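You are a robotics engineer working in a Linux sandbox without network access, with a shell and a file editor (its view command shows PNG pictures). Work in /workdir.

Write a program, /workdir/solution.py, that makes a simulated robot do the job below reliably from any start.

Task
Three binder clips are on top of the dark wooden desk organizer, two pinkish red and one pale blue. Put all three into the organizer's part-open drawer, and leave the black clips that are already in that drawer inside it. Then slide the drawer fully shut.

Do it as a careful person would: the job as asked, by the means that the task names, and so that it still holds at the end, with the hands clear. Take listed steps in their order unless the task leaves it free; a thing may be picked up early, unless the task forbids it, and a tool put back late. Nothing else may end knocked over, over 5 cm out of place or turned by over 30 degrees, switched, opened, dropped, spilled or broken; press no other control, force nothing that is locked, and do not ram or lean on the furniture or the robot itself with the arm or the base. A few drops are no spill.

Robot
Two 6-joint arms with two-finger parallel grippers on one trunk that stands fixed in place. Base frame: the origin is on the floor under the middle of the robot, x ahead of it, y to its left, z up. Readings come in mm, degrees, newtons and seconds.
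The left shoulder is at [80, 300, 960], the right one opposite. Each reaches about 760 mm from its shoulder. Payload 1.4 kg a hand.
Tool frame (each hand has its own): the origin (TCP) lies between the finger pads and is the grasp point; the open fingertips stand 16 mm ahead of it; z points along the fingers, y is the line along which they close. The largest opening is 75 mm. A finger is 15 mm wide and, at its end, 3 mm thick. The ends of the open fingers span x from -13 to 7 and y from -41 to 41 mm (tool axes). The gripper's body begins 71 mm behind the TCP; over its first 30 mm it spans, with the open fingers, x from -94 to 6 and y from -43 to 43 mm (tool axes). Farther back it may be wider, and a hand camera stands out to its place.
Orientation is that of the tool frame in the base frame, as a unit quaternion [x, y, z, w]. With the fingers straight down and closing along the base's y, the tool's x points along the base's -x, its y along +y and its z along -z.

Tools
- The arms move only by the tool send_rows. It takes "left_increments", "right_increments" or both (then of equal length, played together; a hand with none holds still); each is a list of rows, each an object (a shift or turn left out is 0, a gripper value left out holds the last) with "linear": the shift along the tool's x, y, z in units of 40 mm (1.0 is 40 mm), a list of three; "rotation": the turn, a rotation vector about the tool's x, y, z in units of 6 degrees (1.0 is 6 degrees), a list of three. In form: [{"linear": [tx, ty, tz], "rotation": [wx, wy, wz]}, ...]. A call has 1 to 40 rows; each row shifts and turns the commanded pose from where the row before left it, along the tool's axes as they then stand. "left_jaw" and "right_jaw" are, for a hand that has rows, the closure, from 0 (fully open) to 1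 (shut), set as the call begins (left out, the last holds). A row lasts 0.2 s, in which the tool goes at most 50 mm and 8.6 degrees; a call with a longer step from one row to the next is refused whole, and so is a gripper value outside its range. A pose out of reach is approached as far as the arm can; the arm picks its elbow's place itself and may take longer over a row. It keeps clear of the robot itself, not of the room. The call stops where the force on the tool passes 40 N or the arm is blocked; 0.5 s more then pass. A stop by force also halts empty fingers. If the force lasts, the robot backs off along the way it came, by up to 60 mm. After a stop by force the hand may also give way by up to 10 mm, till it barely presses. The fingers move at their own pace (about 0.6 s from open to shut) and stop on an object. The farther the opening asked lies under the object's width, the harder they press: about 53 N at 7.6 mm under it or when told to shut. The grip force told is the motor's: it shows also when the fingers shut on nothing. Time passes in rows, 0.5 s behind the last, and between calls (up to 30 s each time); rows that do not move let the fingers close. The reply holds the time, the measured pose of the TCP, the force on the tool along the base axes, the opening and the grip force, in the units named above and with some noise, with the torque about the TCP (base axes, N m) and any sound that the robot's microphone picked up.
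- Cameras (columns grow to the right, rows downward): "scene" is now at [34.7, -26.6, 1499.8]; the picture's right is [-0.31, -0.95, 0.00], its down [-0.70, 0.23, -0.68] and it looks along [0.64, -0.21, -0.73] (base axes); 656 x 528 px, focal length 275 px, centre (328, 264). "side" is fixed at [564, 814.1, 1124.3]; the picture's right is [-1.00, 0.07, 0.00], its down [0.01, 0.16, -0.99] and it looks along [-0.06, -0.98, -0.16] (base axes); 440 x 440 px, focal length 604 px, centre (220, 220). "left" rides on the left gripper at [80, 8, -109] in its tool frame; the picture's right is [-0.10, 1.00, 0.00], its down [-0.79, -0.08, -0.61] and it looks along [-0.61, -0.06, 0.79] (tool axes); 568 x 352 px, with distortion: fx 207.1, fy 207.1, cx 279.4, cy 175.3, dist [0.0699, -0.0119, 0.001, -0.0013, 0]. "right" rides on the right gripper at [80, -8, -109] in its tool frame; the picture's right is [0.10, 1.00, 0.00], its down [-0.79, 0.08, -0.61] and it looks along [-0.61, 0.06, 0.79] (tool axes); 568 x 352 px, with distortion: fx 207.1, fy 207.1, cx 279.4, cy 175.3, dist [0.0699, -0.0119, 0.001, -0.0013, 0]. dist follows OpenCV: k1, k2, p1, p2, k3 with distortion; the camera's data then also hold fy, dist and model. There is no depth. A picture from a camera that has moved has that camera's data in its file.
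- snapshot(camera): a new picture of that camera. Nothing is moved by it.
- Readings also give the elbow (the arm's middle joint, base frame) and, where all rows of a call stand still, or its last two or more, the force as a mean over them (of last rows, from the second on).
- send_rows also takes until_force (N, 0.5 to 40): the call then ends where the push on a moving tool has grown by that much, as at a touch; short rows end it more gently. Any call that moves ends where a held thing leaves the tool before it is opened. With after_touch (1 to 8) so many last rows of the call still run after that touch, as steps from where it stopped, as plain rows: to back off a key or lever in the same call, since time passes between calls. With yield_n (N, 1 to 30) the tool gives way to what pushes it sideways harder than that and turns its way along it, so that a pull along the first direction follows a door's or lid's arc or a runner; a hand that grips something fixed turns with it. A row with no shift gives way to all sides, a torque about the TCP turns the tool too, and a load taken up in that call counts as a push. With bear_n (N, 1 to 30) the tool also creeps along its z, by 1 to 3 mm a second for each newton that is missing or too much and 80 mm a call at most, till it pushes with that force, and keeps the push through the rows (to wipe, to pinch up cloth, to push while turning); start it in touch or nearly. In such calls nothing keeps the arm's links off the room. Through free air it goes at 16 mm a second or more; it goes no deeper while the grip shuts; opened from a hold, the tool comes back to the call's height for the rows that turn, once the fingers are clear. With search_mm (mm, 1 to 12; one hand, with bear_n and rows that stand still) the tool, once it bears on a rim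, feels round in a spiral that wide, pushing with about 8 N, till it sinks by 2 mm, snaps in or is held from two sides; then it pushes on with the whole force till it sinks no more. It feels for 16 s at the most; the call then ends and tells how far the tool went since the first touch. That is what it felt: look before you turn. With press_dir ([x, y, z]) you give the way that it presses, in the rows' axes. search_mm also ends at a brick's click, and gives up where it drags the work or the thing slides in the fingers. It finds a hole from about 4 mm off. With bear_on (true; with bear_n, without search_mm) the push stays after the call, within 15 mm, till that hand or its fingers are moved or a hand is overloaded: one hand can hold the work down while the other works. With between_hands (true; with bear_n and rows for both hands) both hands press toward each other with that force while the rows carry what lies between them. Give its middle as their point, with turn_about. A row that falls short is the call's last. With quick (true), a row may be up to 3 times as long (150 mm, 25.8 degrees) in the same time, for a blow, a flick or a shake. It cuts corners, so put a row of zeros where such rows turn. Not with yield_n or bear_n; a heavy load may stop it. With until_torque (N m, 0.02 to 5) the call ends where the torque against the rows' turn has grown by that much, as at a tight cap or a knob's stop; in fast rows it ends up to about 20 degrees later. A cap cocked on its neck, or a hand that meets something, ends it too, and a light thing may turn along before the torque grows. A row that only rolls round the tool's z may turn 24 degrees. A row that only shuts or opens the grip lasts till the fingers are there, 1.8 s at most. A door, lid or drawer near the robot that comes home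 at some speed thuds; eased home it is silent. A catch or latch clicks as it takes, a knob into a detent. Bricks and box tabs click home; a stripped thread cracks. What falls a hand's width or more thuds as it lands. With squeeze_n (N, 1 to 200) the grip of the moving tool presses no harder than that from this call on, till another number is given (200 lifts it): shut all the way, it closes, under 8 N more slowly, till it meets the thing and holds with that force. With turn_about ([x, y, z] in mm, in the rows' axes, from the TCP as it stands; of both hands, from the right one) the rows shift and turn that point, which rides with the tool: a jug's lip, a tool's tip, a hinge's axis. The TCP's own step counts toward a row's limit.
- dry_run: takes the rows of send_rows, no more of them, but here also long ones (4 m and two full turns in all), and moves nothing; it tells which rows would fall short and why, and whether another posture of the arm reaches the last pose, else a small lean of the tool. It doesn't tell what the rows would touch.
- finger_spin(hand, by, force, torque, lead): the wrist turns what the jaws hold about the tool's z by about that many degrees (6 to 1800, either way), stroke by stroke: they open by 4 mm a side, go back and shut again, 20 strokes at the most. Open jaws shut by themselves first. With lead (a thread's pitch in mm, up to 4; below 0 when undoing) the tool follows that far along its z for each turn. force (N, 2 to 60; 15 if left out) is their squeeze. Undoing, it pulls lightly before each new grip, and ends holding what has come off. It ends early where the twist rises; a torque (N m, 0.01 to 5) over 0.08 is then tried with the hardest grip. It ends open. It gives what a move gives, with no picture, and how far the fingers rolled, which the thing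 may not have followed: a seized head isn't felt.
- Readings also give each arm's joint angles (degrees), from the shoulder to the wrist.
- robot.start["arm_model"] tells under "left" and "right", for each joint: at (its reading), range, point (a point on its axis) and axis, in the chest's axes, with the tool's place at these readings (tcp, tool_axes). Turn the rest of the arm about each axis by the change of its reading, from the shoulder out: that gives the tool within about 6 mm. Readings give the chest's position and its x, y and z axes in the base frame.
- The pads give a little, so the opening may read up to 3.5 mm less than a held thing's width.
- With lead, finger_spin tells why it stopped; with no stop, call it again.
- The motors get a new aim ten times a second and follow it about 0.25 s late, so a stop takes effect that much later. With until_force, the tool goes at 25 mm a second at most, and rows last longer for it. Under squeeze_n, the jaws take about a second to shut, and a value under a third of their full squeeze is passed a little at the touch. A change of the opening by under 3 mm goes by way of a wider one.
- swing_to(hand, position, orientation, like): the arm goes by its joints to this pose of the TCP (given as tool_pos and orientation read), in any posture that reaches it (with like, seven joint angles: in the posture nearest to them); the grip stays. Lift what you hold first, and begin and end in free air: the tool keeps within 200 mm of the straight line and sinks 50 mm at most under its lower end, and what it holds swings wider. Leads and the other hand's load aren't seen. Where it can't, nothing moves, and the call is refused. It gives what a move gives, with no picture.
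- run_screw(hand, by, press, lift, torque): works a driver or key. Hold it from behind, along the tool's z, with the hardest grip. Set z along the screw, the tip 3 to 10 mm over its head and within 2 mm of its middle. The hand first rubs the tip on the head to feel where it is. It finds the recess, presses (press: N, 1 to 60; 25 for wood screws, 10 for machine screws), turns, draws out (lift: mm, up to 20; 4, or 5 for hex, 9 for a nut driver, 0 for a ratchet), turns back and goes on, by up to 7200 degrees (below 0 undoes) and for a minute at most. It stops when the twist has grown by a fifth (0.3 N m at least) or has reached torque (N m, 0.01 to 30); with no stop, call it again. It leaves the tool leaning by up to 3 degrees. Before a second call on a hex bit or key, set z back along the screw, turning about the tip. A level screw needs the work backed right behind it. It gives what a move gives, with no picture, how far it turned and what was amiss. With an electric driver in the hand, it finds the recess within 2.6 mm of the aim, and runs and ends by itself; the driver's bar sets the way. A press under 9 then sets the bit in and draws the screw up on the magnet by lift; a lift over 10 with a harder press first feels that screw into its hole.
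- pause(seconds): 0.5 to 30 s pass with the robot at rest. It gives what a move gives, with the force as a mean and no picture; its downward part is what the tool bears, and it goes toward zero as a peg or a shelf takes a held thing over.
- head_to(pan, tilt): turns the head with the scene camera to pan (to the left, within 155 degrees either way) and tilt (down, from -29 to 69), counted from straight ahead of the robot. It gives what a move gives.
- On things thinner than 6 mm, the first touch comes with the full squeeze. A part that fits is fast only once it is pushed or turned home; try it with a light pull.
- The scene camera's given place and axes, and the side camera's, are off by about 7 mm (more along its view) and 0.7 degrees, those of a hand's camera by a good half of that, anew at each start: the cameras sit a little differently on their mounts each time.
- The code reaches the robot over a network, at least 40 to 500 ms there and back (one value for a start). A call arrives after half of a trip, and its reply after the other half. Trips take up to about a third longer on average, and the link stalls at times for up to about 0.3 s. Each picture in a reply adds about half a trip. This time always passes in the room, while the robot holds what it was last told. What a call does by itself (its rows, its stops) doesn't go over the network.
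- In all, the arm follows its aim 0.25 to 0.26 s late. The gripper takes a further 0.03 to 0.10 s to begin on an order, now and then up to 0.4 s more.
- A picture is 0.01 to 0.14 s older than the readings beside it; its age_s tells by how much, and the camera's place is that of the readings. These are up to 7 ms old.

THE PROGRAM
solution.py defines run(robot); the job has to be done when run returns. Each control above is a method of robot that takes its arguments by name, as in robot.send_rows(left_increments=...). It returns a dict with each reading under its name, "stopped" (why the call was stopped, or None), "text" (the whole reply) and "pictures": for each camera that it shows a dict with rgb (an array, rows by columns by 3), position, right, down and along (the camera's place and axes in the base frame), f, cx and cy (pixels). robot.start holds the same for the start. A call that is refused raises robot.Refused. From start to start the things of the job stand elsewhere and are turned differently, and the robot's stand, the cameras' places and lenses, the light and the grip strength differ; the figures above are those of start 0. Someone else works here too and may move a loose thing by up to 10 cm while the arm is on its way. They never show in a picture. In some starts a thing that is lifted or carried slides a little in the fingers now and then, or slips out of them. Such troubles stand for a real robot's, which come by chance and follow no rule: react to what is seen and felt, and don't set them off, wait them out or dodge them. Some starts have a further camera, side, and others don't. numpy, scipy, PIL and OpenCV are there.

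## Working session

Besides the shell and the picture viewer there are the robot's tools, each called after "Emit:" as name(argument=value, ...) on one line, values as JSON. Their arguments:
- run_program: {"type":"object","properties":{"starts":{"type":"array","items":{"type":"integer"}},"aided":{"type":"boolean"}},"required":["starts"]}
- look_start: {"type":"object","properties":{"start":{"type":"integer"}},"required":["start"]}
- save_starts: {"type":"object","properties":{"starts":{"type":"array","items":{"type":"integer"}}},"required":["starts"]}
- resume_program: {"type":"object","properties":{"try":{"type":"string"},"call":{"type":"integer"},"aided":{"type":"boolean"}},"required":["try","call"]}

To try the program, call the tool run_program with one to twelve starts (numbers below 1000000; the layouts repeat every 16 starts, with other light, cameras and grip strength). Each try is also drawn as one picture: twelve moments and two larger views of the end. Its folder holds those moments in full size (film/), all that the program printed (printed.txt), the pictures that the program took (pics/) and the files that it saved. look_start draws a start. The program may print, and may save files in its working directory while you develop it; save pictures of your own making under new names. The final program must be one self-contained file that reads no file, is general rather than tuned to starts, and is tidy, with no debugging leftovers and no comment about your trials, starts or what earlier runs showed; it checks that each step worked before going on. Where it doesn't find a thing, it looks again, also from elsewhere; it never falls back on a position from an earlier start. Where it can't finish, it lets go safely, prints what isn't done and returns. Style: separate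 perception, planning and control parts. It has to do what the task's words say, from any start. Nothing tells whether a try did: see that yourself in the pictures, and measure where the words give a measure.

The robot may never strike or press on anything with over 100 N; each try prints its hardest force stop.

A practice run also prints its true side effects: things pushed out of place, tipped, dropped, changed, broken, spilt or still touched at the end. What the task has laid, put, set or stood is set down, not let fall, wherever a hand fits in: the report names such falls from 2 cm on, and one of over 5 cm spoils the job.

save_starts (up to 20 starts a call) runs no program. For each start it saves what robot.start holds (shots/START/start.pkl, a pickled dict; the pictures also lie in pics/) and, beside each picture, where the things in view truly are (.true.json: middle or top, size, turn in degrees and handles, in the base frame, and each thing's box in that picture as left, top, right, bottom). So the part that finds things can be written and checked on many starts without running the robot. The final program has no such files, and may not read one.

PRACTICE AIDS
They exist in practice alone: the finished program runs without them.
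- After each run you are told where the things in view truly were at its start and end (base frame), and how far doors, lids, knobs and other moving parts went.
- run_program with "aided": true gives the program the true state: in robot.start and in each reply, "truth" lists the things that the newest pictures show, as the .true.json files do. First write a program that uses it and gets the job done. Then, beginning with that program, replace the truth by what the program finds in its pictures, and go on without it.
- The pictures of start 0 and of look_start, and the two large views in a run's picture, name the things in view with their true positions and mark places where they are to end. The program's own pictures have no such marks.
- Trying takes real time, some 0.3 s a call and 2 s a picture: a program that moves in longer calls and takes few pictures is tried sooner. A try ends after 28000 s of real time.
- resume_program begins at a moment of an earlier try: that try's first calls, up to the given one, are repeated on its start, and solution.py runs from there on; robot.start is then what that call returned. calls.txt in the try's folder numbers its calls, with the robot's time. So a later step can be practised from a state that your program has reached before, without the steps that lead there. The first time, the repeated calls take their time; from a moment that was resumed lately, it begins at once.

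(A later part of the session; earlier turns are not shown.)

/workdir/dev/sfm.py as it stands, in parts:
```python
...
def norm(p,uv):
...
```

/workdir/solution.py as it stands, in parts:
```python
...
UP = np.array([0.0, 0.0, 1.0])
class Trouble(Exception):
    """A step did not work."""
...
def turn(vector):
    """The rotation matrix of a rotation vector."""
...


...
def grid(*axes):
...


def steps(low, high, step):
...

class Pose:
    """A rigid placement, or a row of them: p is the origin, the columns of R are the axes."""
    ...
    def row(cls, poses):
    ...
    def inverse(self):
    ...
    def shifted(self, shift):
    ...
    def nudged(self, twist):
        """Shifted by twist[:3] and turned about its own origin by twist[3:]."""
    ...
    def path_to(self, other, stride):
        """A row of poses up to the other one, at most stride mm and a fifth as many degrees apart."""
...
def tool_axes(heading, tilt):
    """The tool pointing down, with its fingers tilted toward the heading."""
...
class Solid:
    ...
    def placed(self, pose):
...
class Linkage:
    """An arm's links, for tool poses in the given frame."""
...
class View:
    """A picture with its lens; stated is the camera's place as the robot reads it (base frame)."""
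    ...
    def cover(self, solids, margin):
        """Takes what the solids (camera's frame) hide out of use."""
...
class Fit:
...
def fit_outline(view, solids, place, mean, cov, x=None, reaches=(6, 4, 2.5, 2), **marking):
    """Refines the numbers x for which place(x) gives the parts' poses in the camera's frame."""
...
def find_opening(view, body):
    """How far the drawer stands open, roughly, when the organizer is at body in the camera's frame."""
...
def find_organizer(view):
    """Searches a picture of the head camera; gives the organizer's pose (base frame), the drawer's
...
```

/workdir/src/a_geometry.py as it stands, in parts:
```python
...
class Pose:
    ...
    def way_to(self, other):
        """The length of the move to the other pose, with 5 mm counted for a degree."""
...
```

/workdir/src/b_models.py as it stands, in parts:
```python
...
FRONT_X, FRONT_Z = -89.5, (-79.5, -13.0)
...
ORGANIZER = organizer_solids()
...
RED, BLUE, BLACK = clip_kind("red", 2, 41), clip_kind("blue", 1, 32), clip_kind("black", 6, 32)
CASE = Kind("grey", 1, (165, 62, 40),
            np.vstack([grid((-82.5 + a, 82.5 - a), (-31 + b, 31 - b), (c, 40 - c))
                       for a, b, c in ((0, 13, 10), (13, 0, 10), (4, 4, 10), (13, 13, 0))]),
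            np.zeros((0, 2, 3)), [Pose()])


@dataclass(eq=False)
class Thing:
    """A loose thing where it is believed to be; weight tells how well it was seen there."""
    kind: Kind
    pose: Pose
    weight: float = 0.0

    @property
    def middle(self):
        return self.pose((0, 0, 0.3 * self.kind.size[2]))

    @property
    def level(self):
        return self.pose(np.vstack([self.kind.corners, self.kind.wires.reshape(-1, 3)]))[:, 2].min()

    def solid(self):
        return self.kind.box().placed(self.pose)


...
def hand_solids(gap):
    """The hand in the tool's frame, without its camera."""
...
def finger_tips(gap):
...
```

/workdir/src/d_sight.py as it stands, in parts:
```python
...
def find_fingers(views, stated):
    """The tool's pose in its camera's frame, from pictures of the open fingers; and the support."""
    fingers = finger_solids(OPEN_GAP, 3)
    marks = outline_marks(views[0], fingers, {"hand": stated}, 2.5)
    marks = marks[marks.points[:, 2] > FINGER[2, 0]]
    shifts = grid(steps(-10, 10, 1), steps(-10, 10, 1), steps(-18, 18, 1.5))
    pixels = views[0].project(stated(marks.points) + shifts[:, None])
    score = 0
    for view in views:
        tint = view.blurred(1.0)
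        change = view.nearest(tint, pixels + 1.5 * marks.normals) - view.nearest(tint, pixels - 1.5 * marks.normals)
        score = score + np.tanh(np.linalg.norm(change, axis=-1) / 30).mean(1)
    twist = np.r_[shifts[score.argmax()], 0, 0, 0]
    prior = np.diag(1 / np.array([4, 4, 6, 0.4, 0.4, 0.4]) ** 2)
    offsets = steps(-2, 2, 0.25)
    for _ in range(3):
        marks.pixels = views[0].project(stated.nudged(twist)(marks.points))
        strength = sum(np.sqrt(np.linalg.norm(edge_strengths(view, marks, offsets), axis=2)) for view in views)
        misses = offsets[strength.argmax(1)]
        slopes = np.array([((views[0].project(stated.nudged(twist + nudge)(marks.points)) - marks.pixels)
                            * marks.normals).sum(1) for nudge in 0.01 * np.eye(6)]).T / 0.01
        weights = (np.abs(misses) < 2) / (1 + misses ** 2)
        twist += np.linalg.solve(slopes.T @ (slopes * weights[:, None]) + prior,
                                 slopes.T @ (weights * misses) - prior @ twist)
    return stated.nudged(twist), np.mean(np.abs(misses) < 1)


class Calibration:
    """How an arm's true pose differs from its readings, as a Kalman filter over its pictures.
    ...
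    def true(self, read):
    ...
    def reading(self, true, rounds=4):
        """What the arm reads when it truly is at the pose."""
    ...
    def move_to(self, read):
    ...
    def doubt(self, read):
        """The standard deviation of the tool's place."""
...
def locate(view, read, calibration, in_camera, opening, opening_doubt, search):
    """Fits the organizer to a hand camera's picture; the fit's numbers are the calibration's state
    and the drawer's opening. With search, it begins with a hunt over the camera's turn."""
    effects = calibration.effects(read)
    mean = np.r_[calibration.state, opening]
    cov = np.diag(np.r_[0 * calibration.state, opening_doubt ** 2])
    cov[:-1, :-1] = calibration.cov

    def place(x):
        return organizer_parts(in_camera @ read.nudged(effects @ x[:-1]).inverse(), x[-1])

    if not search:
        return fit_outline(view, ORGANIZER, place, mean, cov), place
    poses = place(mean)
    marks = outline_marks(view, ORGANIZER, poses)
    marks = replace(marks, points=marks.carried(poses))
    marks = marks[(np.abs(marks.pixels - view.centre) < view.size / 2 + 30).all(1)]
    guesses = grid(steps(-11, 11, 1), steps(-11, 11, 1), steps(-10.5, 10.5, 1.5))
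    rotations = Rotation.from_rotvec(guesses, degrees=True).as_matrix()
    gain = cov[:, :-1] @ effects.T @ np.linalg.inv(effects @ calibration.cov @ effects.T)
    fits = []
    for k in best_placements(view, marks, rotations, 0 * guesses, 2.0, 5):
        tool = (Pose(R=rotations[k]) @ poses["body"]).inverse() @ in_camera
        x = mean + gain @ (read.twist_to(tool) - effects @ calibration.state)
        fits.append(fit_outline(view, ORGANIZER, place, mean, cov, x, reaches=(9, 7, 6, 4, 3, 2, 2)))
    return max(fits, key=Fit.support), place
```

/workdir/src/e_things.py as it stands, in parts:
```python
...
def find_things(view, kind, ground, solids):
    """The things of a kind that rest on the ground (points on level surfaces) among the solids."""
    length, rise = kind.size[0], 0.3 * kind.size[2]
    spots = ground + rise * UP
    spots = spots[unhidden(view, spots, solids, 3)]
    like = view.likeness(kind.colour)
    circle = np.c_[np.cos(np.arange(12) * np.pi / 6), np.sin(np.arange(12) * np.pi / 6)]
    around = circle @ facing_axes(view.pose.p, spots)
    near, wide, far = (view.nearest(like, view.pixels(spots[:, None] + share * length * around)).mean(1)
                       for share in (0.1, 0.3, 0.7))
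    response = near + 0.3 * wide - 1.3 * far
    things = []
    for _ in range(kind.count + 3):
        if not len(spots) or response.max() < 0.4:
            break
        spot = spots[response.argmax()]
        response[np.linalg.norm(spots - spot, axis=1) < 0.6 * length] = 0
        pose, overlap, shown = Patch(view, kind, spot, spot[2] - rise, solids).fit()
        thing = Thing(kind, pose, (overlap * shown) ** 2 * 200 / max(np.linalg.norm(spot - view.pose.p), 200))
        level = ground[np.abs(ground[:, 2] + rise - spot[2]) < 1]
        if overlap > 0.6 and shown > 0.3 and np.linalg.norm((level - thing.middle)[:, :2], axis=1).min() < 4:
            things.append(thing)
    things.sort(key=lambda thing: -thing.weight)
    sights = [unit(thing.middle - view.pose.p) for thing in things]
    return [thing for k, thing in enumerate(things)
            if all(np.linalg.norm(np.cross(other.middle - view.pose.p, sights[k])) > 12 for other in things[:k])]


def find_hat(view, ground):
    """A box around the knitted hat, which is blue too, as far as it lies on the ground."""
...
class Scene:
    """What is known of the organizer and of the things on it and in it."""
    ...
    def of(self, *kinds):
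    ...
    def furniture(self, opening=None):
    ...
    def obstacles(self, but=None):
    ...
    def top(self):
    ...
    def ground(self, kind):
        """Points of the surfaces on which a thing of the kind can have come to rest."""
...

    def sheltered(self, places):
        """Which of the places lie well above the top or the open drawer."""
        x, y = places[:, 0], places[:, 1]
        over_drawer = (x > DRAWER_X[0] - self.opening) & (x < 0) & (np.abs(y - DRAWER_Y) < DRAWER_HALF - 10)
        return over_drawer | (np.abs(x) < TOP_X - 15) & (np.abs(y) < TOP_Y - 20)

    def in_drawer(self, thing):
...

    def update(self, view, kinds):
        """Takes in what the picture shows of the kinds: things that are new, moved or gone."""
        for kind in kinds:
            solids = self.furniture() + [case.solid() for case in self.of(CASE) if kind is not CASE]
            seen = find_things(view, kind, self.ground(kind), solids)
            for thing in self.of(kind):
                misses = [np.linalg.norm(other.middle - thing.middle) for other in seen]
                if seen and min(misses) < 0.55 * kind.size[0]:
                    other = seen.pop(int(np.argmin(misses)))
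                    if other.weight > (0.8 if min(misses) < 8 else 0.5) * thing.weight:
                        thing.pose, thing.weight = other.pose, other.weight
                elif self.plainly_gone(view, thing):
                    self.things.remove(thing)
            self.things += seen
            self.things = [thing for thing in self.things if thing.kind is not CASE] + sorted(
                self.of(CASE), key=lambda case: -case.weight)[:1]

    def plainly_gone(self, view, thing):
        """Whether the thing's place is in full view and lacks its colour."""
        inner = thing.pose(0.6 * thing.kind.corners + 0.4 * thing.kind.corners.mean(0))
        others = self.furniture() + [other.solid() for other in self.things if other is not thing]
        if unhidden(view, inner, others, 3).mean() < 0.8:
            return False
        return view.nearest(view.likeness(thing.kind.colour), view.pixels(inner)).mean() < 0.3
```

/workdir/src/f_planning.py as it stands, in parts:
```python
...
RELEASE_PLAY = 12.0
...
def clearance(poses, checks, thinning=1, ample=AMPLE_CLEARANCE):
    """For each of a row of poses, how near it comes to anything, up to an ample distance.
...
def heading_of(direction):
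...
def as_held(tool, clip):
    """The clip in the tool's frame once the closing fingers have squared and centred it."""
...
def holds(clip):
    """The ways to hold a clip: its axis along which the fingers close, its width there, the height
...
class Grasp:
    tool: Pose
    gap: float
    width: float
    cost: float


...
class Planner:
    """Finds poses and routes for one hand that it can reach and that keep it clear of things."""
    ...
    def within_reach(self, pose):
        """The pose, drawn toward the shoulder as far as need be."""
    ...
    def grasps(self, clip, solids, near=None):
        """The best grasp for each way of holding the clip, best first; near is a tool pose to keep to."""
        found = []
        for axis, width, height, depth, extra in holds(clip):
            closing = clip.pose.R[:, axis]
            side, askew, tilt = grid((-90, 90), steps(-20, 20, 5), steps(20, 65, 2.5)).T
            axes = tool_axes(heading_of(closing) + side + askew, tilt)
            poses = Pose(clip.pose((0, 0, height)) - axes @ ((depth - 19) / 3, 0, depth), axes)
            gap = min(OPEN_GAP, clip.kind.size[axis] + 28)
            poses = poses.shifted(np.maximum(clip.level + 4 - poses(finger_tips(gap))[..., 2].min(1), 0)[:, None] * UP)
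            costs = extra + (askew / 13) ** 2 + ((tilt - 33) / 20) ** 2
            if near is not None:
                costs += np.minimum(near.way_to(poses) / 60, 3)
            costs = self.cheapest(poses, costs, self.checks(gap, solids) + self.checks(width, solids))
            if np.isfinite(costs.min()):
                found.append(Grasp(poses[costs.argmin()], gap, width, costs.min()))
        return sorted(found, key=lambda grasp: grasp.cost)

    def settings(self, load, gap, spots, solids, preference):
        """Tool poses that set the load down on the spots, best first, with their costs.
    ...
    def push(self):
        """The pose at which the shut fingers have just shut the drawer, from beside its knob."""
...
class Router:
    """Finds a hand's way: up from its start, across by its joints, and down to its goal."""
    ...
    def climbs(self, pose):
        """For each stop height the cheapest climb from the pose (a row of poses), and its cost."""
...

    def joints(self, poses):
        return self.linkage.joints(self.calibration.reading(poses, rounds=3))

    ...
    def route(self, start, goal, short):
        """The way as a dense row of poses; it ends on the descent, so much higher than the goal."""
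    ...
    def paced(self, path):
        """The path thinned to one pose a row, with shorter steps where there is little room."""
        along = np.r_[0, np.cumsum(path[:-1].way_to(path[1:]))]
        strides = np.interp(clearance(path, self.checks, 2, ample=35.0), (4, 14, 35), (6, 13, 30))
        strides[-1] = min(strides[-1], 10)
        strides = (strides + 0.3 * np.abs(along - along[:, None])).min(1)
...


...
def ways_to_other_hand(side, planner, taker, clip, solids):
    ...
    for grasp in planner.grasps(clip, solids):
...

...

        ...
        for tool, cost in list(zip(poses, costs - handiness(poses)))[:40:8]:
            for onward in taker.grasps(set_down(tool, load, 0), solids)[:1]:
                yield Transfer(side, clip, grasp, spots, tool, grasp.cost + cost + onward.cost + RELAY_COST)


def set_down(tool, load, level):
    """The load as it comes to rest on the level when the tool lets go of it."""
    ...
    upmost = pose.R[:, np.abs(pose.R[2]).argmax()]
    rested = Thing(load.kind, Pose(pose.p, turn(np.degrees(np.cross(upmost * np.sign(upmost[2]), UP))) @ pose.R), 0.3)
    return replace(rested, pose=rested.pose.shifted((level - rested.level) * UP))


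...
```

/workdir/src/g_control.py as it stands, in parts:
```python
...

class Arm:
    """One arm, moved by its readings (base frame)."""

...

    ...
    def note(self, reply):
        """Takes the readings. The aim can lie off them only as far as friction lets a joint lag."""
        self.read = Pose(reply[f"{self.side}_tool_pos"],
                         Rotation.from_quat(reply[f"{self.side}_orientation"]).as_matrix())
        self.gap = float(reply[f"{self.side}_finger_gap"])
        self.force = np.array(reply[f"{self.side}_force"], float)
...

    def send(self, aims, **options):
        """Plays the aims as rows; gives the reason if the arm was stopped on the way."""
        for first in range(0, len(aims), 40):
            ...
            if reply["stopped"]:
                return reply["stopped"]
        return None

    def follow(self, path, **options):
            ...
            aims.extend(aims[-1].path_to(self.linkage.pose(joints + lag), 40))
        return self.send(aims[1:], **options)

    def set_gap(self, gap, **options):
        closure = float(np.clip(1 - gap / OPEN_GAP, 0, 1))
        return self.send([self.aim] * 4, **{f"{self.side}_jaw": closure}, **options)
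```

```bash
cd /workdir; python3 - <<'E'
p='/workdir/src/b_models.py';s=open(p).read()
s=s.replace('''    """A loose thing where it is believed to be; weight tells how well it was seen there."""
    kind: Kind
    pose: Pose
    weight: float = 0.0''','''    """A loose thing where it is believed to be, give or take the doubt."""
    kind: Kind
    pose: Pose
    doubt: float = 5.0''')
s=s.replace('''            np.zeros((0, 2, 3)), [Pose()])
''','''            np.zeros((0, 2, 3)), [Pose()])
COLOURED = (RED, BLUE)
''')
open(p,'w').write(s)
p='/workdir/src/e_things.py';s=open(p).read()
s=s.replace('''        thing = Thing(kind, pose, (overlap * shown) ** 2 * 200 / max(np.linalg.norm(spot - view.pose.p), 200))
        level = ground[np.abs(ground[:, 2] + rise - spot[2]) < 1]
        if overlap > 0.6 and shown > 0.3 and np.linalg.norm((level - thing.middle)[:, :2], axis=1).min() < 4:
            things.append(thing)
    things.sort(key=lambda thing: -thing.weight)
''','''        distance = np.linalg.norm(spot - view.pose.p)
        steepness = np.clip(2 * (view.pose.p[2] - spot[2]) / distance, 0.1, 1)
        thing = Thing(kind, pose, (0.8 + distance / 300) / ((overlap * shown) ** 2 * steepness + 1e-3))
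        level = ground[np.abs(ground[:, 2] + rise - spot[2]) < 1]
        grounded = np.linalg.norm((level - thing.middle)[:, :2], axis=1).min() < 4
        if grounded and overlap > 0.6 and shown > (0.7 if kind is CASE else 0.3):
            things.append(thing)
    things.sort(key=lambda thing: thing.doubt)
''')
a=s.index('    def update(self, view, kinds):');b=s.index('    def plainly_gone')
s=s[:a]+'''    def believed(self, kind):
        """The best seen things of the kind, no more than there are."""
        return sorted(self.of(kind), key=lambda thing: thing.doubt)[:kind.count]

    def all_found(self):
        return all(len(self.believed(kind)) == kind.count for kind in COLOURED)

    def outside(self):
        return [clip for kind in COLOURED for clip in self.believed(kind) if not self.in_drawer(clip)]

    def update(self, view, kinds):
        """Takes in what the picture shows of the kinds: new, moved and missing things. Gives those seen."""
        seen = []
        for kind in kinds:
            solids = self.furniture() + [case.solid() for case in self.of(CASE) if kind is not CASE]
            unmatched = self.of(kind)
            for found in find_things(view, kind, self.ground(kind), solids)[:1 if kind is CASE else None]:
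                misses = [np.linalg.norm(thing.middle - found.middle) for thing in unmatched]
                if min(misses, default=np.inf) < 0.55 * kind.size[0] + found.doubt:
                    seen.append(unmatched.pop(int(np.argmin(misses))))
                    if found.doubt < max(1.25 * seen[-1].doubt, 0.4 * min(misses)):
                        seen[-1].pose, seen[-1].doubt = found.pose, found.doubt
                else:
                    seen.append(found)
                    self.things.append(found)
            gone = [thing for thing in unmatched if self.plainly_gone(view, thing)]
            self.things = [thing for thing in self.things if thing not in gone]
        return seen

'''+s[b:]
open(p,'w').write(s)
p='/workdir/src/f_planning.py';s=open(p).read()
s=s.replace("@ pose.R), 0.3)","@ pose.R))")
s=s.replace('''    tool: Pose
    gap: float
    width: float
    cost: float
''','''    hold: tuple
    tool: Pose
    gap: float
    width: float
    cost: float
''')
s=s.replace('''        for axis, width, height, depth, extra in holds(clip):
''','''        for hold in holds(clip):
            axis, width, height, depth, extra = hold
''')
s=s.replace("Grasp(poses[costs.argmin()], gap","Grasp(hold, poses[costs.argmin()], gap")
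s=s.replace('''    def joints(self, poses):
        return self.linkage.joints(self.calibration''','''    def climb(self, pose, height):
        """The cheapest climb from the pose by the height, or as far as the arm reaches."""
        paths, costs = self.climbs(pose)
        return paths[np.flatnonzero(np.isfinite(costs) & (self.HEIGHTS[self.STOPS] <= height))[-1]]

    def joints(self, poses):
        return self.linkage.joints(self.calibration''')
s=s.replace('''        along = np.r_[0, np.cumsum(path[:-1].way_to(path[1:]))]
''','''        path = Pose.row([path[0], path])
        along = np.r_[0, np.cumsum(path[:-1].way_to(path[1:]))]
''')
open(p,'w').write(s)
p='/workdir/src/g_control.py';s=open(p).read()
s=s.replace('''        self.read = Pose(reply[f"{self.side}_tool_pos"],
                         Rotation.from_quat(reply[f"{self.side}_orientation"]).as_matrix())
''','''        self.read = tool_reading(reply, self.side)
''')
s=s.replace('''class Arm:''','''def tool_reading(reply, side):
    return Pose(reply[f"{side}_tool_pos"], Rotation.from_quat(reply[f"{side}_orientation"]).as_matrix())


class Arm:''')
s=s.replace('''        """Plays the aims as rows; gives the reason if the arm was stopped on the way."""''','''        """Plays the aims as rows."""''')
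s=s.replace('''                return reply["stopped"]
        return None
''','''                raise Trouble(f"the {self.side} arm was stopped: {reply['stopped']}")
''')
s=s.replace("        return self.send(aims[1:], **options)","        self.send(aims[1:], **options)")
s=s.replace('''        return self.send([self.aim] * 4, **{f"{self.side}_jaw": closure}, **options)
''','''        self.send([self.aim] * rows, **{f"{self.side}_jaw": closure}, **options)

    def withdraw(self):
        """Goes straight up, then to its resting pose."""
        self.follow(self.read.path_to(self.read.shifted(max(1000 - self.read.p[2], 0) * UP), 30))
        self.follow(self.read.path_to(RESTING[self.side], 30))


class Hand:
    """An arm with its camera, by which it knows where its tool truly is (organizer's frame)."""

    SQUEEZE = 28.0
    LEAST_SUPPORT = 0.3

    def __init__(self, arm, scene):
        self.arm, self.scene, self.side = arm, scene, arm.side
        start = arm.robot.start
        self.first_view = View(start["pictures"][self.side])
        self.stated = self.first_view.stated.inverse() @ tool_reading(start, self.side)
        self.calibration = Calibration(Linkage(start, self.side, scene.organizer))
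        self.planner = Planner(scene, self.calibration, self.stated.inverse())
        self.in_camera, self.located, self.load = None, False, None

    @property
    def pose(self):
        return self.calibration.true(self.scene.organizer.inverse() @ self.arm.read)

    def look(self, kinds=(), find_drawer=False):
        """Corrects the hand's place and the drawer's opening by a picture; gives the things seen in it."""
        view = View(self.arm.robot.snapshot(camera=self.side)["pictures"][self.side])
        if self.in_camera is None:
            self.in_camera = find_fingers([view, self.first_view], self.stated)
        own = hand_solids(self.arm.gap) + ([self.load.solid()] if self.load else [])
        view.cover([solid.placed(self.in_camera) for solid in own], 3)
        read = self.scene.organizer.inverse() @ view.stated @ self.stated
        self.calibration.move_to(read)
        sight = view, read, self.calibration, self.in_camera
        fit, body = locate(*sight, self.scene.opening, 0.7, search=not self.located)
        if self.located and fit.support() < self.LEAST_SUPPORT:
            fit, body = locate(*sight, self.scene.opening, 3, search=True)
        if find_drawer:
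            fit, body = locate(*sight, find_opening(view, body), 4, search=not self.located)
        if fit.support() < self.LEAST_SUPPORT:
            raise Trouble(f"the {self.side} hand's camera doesn't make out the organizer")
        self.calibration.state, self.calibration.cov = fit.x[:-1], fit.cov[:-1, :-1]
        self.scene.opening, self.located, view.pose = fit.x[-1], True, body.inverse()
        self.fit, self.view = fit, view
        return self.scene.update(view, kinds)

    def router(self, but=None):
        checks = self.planner.checks(self.arm.gap, self.scene.obstacles(but), self.load)
        return Router(self.planner, checks, laden=self.load is not None)

    def follow(self, path):
        self.arm.follow(self.scene.organizer @ self.calibration.reading(path))
        if self.load and self.arm.gap < 6:
            raise Trouble("the clip slipped out of the fingers")

    def move(self, goal, short=0.0):
        """Goes to the goal, or stops so much short of it on the way down."""
        router = self.router()
        self.follow(router.paced(router.route(self.pose, goal, short)))

    def settle(self, goal):
        """Makes up for what friction has left of the way."""
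        for _ in range(3):
            if np.linalg.norm(self.pose.p - goal.p) > 1.8:
                self.follow(self.pose.path_to(goal, 6))

    def rise(self, height, but=None):
        router = self.router(but)
        self.follow(router.paced(router.climb(self.pose, height)))

    def rest(self):
        resting = self.scene.organizer.inverse() @ RESTING[self.side]
        if np.linalg.norm(self.arm.read.p - RESTING[self.side].p) > 40:
            self.move(self.calibration.true(resting))

    def open(self, gap):
        self.load = None
        if abs(self.arm.gap - gap) > 3:
            self.arm.set_gap(gap)

    def grip(self):
        self.arm.set_gap(0, rows=8, squeeze_n=self.SQUEEZE)
''')
s=s.replace("def set_gap(self, gap, **options):","def set_gap(self, gap, rows=4, **options):")
s=s.replace('''def tool_reading(''','''RESTING = {"left": Pose((300, 420, 1020), tool_axes(20, 10)), "right": Pose((280, -400, 1010), tool_axes(-20, 10))}


def tool_reading(''')
open(p,'w').write(s)
p='/workdir/src/d_sight.py';s=open(p).read()
s=s.replace("from pictures of the open fingers; and the support.","from pictures of the open fingers.")
s=s.replace("return stated.nudged(twist), np.mean(np.abs(misses) < 1)","return stated.nudged(twist)")
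s=s.replace('''        return fit_outline(view, ORGANIZER, place, mean, cov), place
''','''        fit = fit_outline(view, ORGANIZER, place, mean, cov)
        return fit, place(fit.x)["body"]
''')
s=s.replace('''    return max(fits, key=Fit.support), place


''','''    fit = max(fits, key=Fit.support)
    return fit, place(fit.x)["body"]
''')
s=s.replace('''    """Fits the organizer to a hand camera's picture; the fit's numbers are the calibration's state
    and the drawer's opening. With search, it begins with a hunt over the camera's turn."""''','''    """Fits the organizer to a hand camera's picture; gives the fit, whose numbers are the calibration's
    state and the drawer's opening, and the organizer's pose in the camera's frame.

    With search, it begins with a hunt over the camera's turn."""''')
open(p,'w').write(s)
E
cat > src/h_job.py <<'E'


# ======================================================================================
# The job
# ======================================================================================

HEAD_LOOKS = [(0, 48), (-15, 52), (15, 44), (0, 38)]
# A hand's viewpoints: place, heading and tilt. The first of each shows much of the organizer.
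VIEWPOINTS = {"left": [((-170, 170, 160), 0, 20), ((-120, 140, 110), -20, 28), ((-130, 260, 100), 5, 25),
                       ((-150, -20, 80), -60, 15)],
              "right": [((-235, -150, 150), 0, 20), ((-150, -170, 70), 60, 15), ((-130, -150, 60), -50, 15),
                        ((-130, -100, 130), 25, 20)]}
EVERYTHING = (CASE, BLACK, *COLOURED)
MOST_TROUBLES = 10
SHUT = 1.5


class Job:
    def __init__(self, robot):
        self.robot = robot
        self.arms = {side: Arm(robot, side) for side in ("left", "right")}
        self.scene, self.hands, self.active = None, {}, None

    def find_scene(self):
        for arm in self.arms.values():
            arm.withdraw()
        for view in self.head_views():
            organizer, opening, support = find_organizer(view)
            if support > 0.5:
                self.scene = Scene(organizer, opening)
                self.scene.hat = find_hat(view, self.scene.top())
                self.scene.update(view, (CASE, *COLOURED))
                self.hands = {side: Hand(arm, self.scene) for side, arm in self.arms.items()}
                return
        raise Trouble("the organizer was not found")

    def head_views(self):
        for pan, tilt in HEAD_LOOKS:
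            self.robot.head_to(pan=pan, tilt=tilt)
            yield View(self.robot.snapshot(camera="scene")["pictures"]["scene"])

    def use(self, side):
        """The hand, once the other one is out of its way."""
        if self.active not in (None, self.hands[side]):
            self.active.rest()
        self.active = self.hands[side]
        return self.active

    def view_from(self, side, number):
        hand = self.use(side)
        place, heading, tilt = VIEWPOINTS[side][number]
        hand.move(hand.planner.within_reach(Pose(place, tool_axes(heading, tilt))))
        return hand.look(EVERYTHING, find_drawer=(side, number) == ("right", 0))

    def survey(self):
        for side, number in (("right", 0), ("right", 1), ("left", 0)):
            self.view_from(side, number)

    def search(self):
        """Looks from one place after another till all clips are accounted for."""
        for side in sorted(self.hands, key=lambda side: self.hands[side] is not self.active):
            for number in range(len(VIEWPOINTS[side])):
                if not self.scene.all_found():
                    self.view_from(side, number)

    def pick(self, hand, clip, grasp):
        hand.open(grasp.gap)
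        for _ in range(3):
            hand.move(grasp.tool, short=60)
            if clip not in hand.look(EVERYTHING):
                self.scene.forget(clip)
                raise Trouble("a clip is not where it was seen")
            grasps = hand.planner.grasps(clip, self.scene.obstacles(clip), near=grasp.tool)
            if not grasps:
                raise Trouble("a clip can't be grasped as it lies now")
            before, grasp = grasp, min(grasps, key=lambda other: other.cost + (other.hold != grasp.hold))
            hand.open(grasp.gap)
            if before.tool.way_to(grasp.tool) < 60:
                break
        hand.move(grasp.tool, short=22.5)
        hand.look()
        hand.move(grasp.tool)
        hand.settle(grasp.tool)
        hand.grip()
        self.scene.forget(clip)
        if hand.arm.gap < 8:
            raise Trouble("the fingers missed a clip")
        hand.load = as_held(hand.pose, clip)

    def setting_near(self, hand, spots, wish):
        poses, _ = hand.planner.settings(hand.load, hand.arm.gap + RELEASE_PLAY, spots, self.scene.obstacles(),
                                         lambda tools: wish.way_to(tools) / 60)
        if not len(poses):
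            raise Trouble("there is no room to set the clip down")
        return poses[0]

    def set_down(self, hand, spots, setting):
        setting = self.setting_near(hand, spots, setting)
        hand.move(setting, short=75)
        hand.look(EVERYTHING)
        setting = self.setting_near(hand, spots, setting)
        hand.move(setting, short=30)
        hand.look()
        hand.move(setting)
        hand.settle(setting)
        clip = at_rest(hand.pose, hand.load, spots[0, 2])
        self.scene.things.append(clip)
        hand.open(hand.arm.gap + RELEASE_PLAY)
        hand.rise(90, but=clip)
        hand.look(COLOURED)

    def free_hand(self):
        """After a trouble: sets down what the hand in use still holds and lifts it off the work."""
        hand = self.active
        if hand.load and hand.arm.gap > 6:
            self.set_down(hand, self.scene.top_spots(), hand.pose)
        else:
            hand.open(max(hand.arm.gap, 30))
            hand.rise(60)

    def stow_clips(self):
        """Returns once pictures of the drawer and the top agree that all clips are in the drawer."""
        for _ in range(9):
            self.search()
            if not self.scene.outside():
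                for number in (1, 2):
                    self.view_from("right", number)
                self.search()
            if not self.scene.outside():
                if self.scene.all_found():
                    return
                raise Trouble("a clip is not to be found")
            planners = {side: hand.planner for side, hand in self.hands.items()}
            transfer = choose_transfer(self.scene, planners, self.scene.outside())
            hand = self.use(transfer.side)
            self.pick(hand, transfer.clip, transfer.grasp)
            self.set_down(hand, transfer.spots, transfer.setting)
        raise Trouble("the clips don't get into the drawer")

    def shut_drawer(self):
        hand = self.use("right")
        for beyond in (3, 6, 9):
            home = hand.planner.push()
            hand.open(0)
            hand.move(home.shifted((-self.scene.opening - 25, 0, 0)))
            hand.look()
            if self.scene.opening > 25:
                hand.follow(hand.pose.path_to(home.shifted((-15, 0, 0)), 6))
                self.scene.opening = FRONT_X - hand.pose(finger_tips(0))[:, 0].max()
                hand.look(find_drawer=True)
            hand.follow(hand.pose.path_to(home.shifted((beyond, 0, 0)), 3))
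            hand.follow(hand.pose.path_to(home.shifted((-40, 0, 0)), 10))
            self.scene.opening = 0.0
            self.view_from("right", 0)
            if self.scene.opening < SHUT:
                return
        raise Trouble("the drawer doesn't go fully shut")

    def persist(self, step):
        """Repeats the step after a trouble, a few times."""
        for tries_left in reversed(range(MOST_TROUBLES)):
            try:
                return step()
            except (Trouble, self.robot.Refused) as trouble:
                if not tries_left:
                    raise
                print(f"Trying again: {trouble}.")
                self.free_hand()

    def do(self):
        self.find_scene()
        for step in (self.survey, self.stow_clips, self.shut_drawer):
            self.persist(step)
        self.active.rest()


def run(robot):
    job = Job(robot)
    job.do()
    print("Done: the three clips are in the drawer and it is shut.")
E
sed -i 's/def set_down(tool, load, level)/def at_rest(tool, load, level)/; s/taker.grasps(set_down(/taker.grasps(at_rest(/' src/f_planning.py
python3 - <<'E'
p='/workdir/src/e_things.py';s=open(p).read()
s=s.replace('''    def sheltered(self''','''    def top_spots(self):
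        return grid(steps(-60, 20, 20), steps(0, 240, 20), [0])

    def sheltered(self''')
s=s.replace('''    def believed(self''','''    def forget(self, thing):
        self.things = [other for other in self.things if other is not thing]

    def believed(self''')
s=s.replace('''            gone = [thing for thing in unmatched if self.plainly_gone(view, thing)]
            self.things = [thing for thing in self.things if thing not in gone]
''','''            for thing in unmatched:
                if self.plainly_gone(view, thing):
                    self.forget(thing)
''')
open(p,'w').write(s)
E
cat > dev/spy.py <<'E'


import pickle,time,traceback
LOG=[];TR=open('trace.txt','w')
np.set_printoptions(precision=1,suppress=True,linewidth=200)
def say(*a): print(*a,file=TR,flush=True)
def hd(P): z=P.R[:,2];return '%s h%.0f t%.0f'%(P.p,np.degrees(np.arctan2(z[1],z[0])),np.degrees(np.arccos(-z[2])))
def th(t): return '%s%s%s y%.0f d%.1f'%(t.kind.colour[:3],t.pose.p.round().astype(int),'' if t.pose.R[2,2]>.9 else 'LYING',heading_of(t.pose.R[:,0]),t.doubt)
class Spy:
    def __init__(s,robot): s._r=robot;s.start=robot.start;s.Refused=robot.Refused;LOG.append(('start',{},robot.start));s.n=0
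    def __getattr__(s,name):
        f=getattr(s._r,name)
        def call(**kw):
            s.n+=1
            try: r=f(**kw)
            except s.Refused as e: LOG.append((name,kw,('refused',str(e))));say('REFUSED',e);raise
            LOG.append((name,kw,r))
            if r.get('stopped'): say('STOPPED',r['stopped'])
            t=r.get('text','')
            for w in ('thud','click','sound'):
                if w in t: say('SOUND',t[max(0,t.index(w)-40):t.index(w)+80].replace('\n',' '));break
            return r
        return call
def _wrap(cls,name,after):
    f=getattr(cls,name)
    def g(s,*a,**k):
        t=time.process_time()
        try: r=f(s,*a,**k)
        except Trouble as e: say('  TROUBLE in',name,e);raise
        after(s,r,a,k,time.process_time()-t);return r
    setattr(cls,name,g)
_look=Hand.look
def look(s,*a,**k):
    p0=s.pose;n=len(LOG)
    try: r=_look(s,*a,**k)
    except Trouble as e: say('  LOOK FAILED',s.side,'log',n);LOG.append(('badview',dict(side=s.side),LOG[n][2]));raise
    c=s.view.pose;P=s.pose
    LOG.append(('view',dict(side=s.side,gap=s.arm.gap,inc=(s.in_camera.p,s.in_camera.R),pose=(c.p,c.R),op=s.scene.opening,support=s.fit.support(),tool=(P.p,P.R),
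        load=None if s.load is None else (s.load.kind.colour,s.load.pose.p,s.load.pose.R),marks=(s.fit.marks.pixels,s.fit.matched),org=(s.scene.organizer.p,s.scene.organizer.R),
        things=[(t.kind.colour,t.pose.p,t.pose.R,t.doubt) for t in s.scene.things]),LOG[n][2]))
    say('V%d'%(sum(e[0]=='view' for e in LOG)-1),s.side,hd(P),'sup %.2f/%d op %.1f'%(s.fit.support(),len(s.fit.marks),s.scene.opening),'corr',P.p-p0.p,'|',', '.join(th(t) for t in r))
    return r
Hand.look=look
_wrap(Hand,'follow',lambda s,r,a,k,t:say('   go',len(a[0]),hd(s.pose),'err',s.pose.p-a[0].p[-1],'gap %.1f'%s.arm.gap,'F',s.arm.force.round()))
_wrap(Hand,'grip',lambda s,r,a,k,t:say('  GRIP gap %.1f'%s.arm.gap,hd(s.pose)))
_wrap(Hand,'open',lambda s,r,a,k,t:say('  open %.0f -> %.1f'%(a[0],s.arm.gap),hd(s.pose)))
_wrap(Job,'find_scene',lambda s,r,a,k,t:say('scene',s.scene.organizer.p,'op %.0f'%s.scene.opening,', '.join(th(t) for t in s.scene.things),'hat',[(h.corners.min(0).round(),h.corners.max(0).round()) for h in s.scene.hat]))
_wrap(Job,'setting_near',lambda s,r,a,k,t:say('  setting',hd(r),'clear %.1f'%clearance(Pose.row([r]),a[0].planner.checks(a[0].arm.gap+12,s.scene.obstacles(),a[0].load,a[1][0,2]))[0],'fall %.1f'%(Thing(a[0].load.kind,r@a[0].load.pose).level-a[1][0,2])))
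_ct=choose_transfer
def choose_transfer(scene,*a):
    say('SCENE',', '.join(th(t) for t in scene.things));t=time.process_time();w=_ct(scene,*a)
    say('PLAN',w.side,th(w.clip),w.grasp.hold,hd(w.grasp.tool),'%.1f'%w.grasp.cost,'->',hd(w.setting),'%.1f'%w.cost,'%.0fs'%(time.process_time()-t));return w
_run=run
def run(robot):
    try: _run(Spy(robot))
    except Exception: say(traceback.format_exc());print(traceback.format_exc()[-300:])
    finally: pickle.dump(LOG,open('spy.pkl','wb'))
E
cat > mk.sh <<'E'
cd /workdir; cat src/*.py dev/spy.py > solution.py; python3 -c "import ast;ast.parse(open('solution.py').read())"
E
sh mk.sh; rm -f trace.txt
```

```text
(no output)
```

Emit:
run_program(starts=[0], aided=true)

```text
start 0: the program ran to its end; ended at 279 s after 86 calls; force stops 0; side effects: none; picture: runs/010_start0/film.png
truly, at the start (base frame, mm): binder clip middle [618.0, 109.0, 858.0], turned -2.0 degrees; clip drawer top [568.0, -171.0, 766.0], turned -92.0 degrees; binder clip middle [673.0, 59.0, 858.0], turned -47.0 degrees; binder clip middle [587.0, 21.0, 858.0], turned -131.0 degrees; clip drawer middle [539.0, -170.0, 782.0], slid to 80.0 (shut 0.0, open 110.0); glasses case lid middle [607.0, -127.0, 870.0], turned to -0.0 degrees (shut 0.0, open 100.0); glasses case middle [607.0, -127.0, 850.0], turned -88.0 degrees; binder clip middle [560.0, -201.0, 784.0], turned -10.0 degrees; binder clip middle [563.0, -81.0, 784.0], turned -90.0 degrees; binder clip middle [582.0, -141.0, 784.0], turned -50.0 degrees; binder clip middle [579.0, -261.0, 784.0], turned 30.0 degrees; stamp drawer middle [627.0, 128.0, 782.0], slid to 0.0 (shut 0.0, open 110.0)
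truly, at the end (base frame, mm): binder clip middle [635.0, -165.0, 784.0], turned -23.0 degrees; clip drawer top [648.0, -173.0, 766.0], turned -92.0 degrees; binder clip middle [611.0, -119.0, 784.0], turned -12.0 degrees; binder clip middle [613.0, -249.0, 784.0], turned 172.0 degrees; clip drawer middle [619.0, -172.0, 782.0], slid to 0.0 (shut 0.0, open 110.0); staple remover middle [641.0, -457.0, 800.0], turned -160.0 degrees
truly, parts that move: clip drawer slides from 0 (shut) to 110 (open) mm: 80 at the start, -0 to 80 on the way, 0 at the end; glasses case lid turns from 0 (shut) to 100 (open) degrees: -0 at the start, -0 to -0 on the way, -0 at the end; stamp drawer slides from 0 (shut) to 110 (open) mm: 0 at the start, 0 to 0 on the way, 0 at the end; writing board slides from 0 (shut) to 300 (open) mm: 0 at the start, 0 to 0 on the way, 0 at the end
Done: the three clips are in the drawer and it is shut.
```

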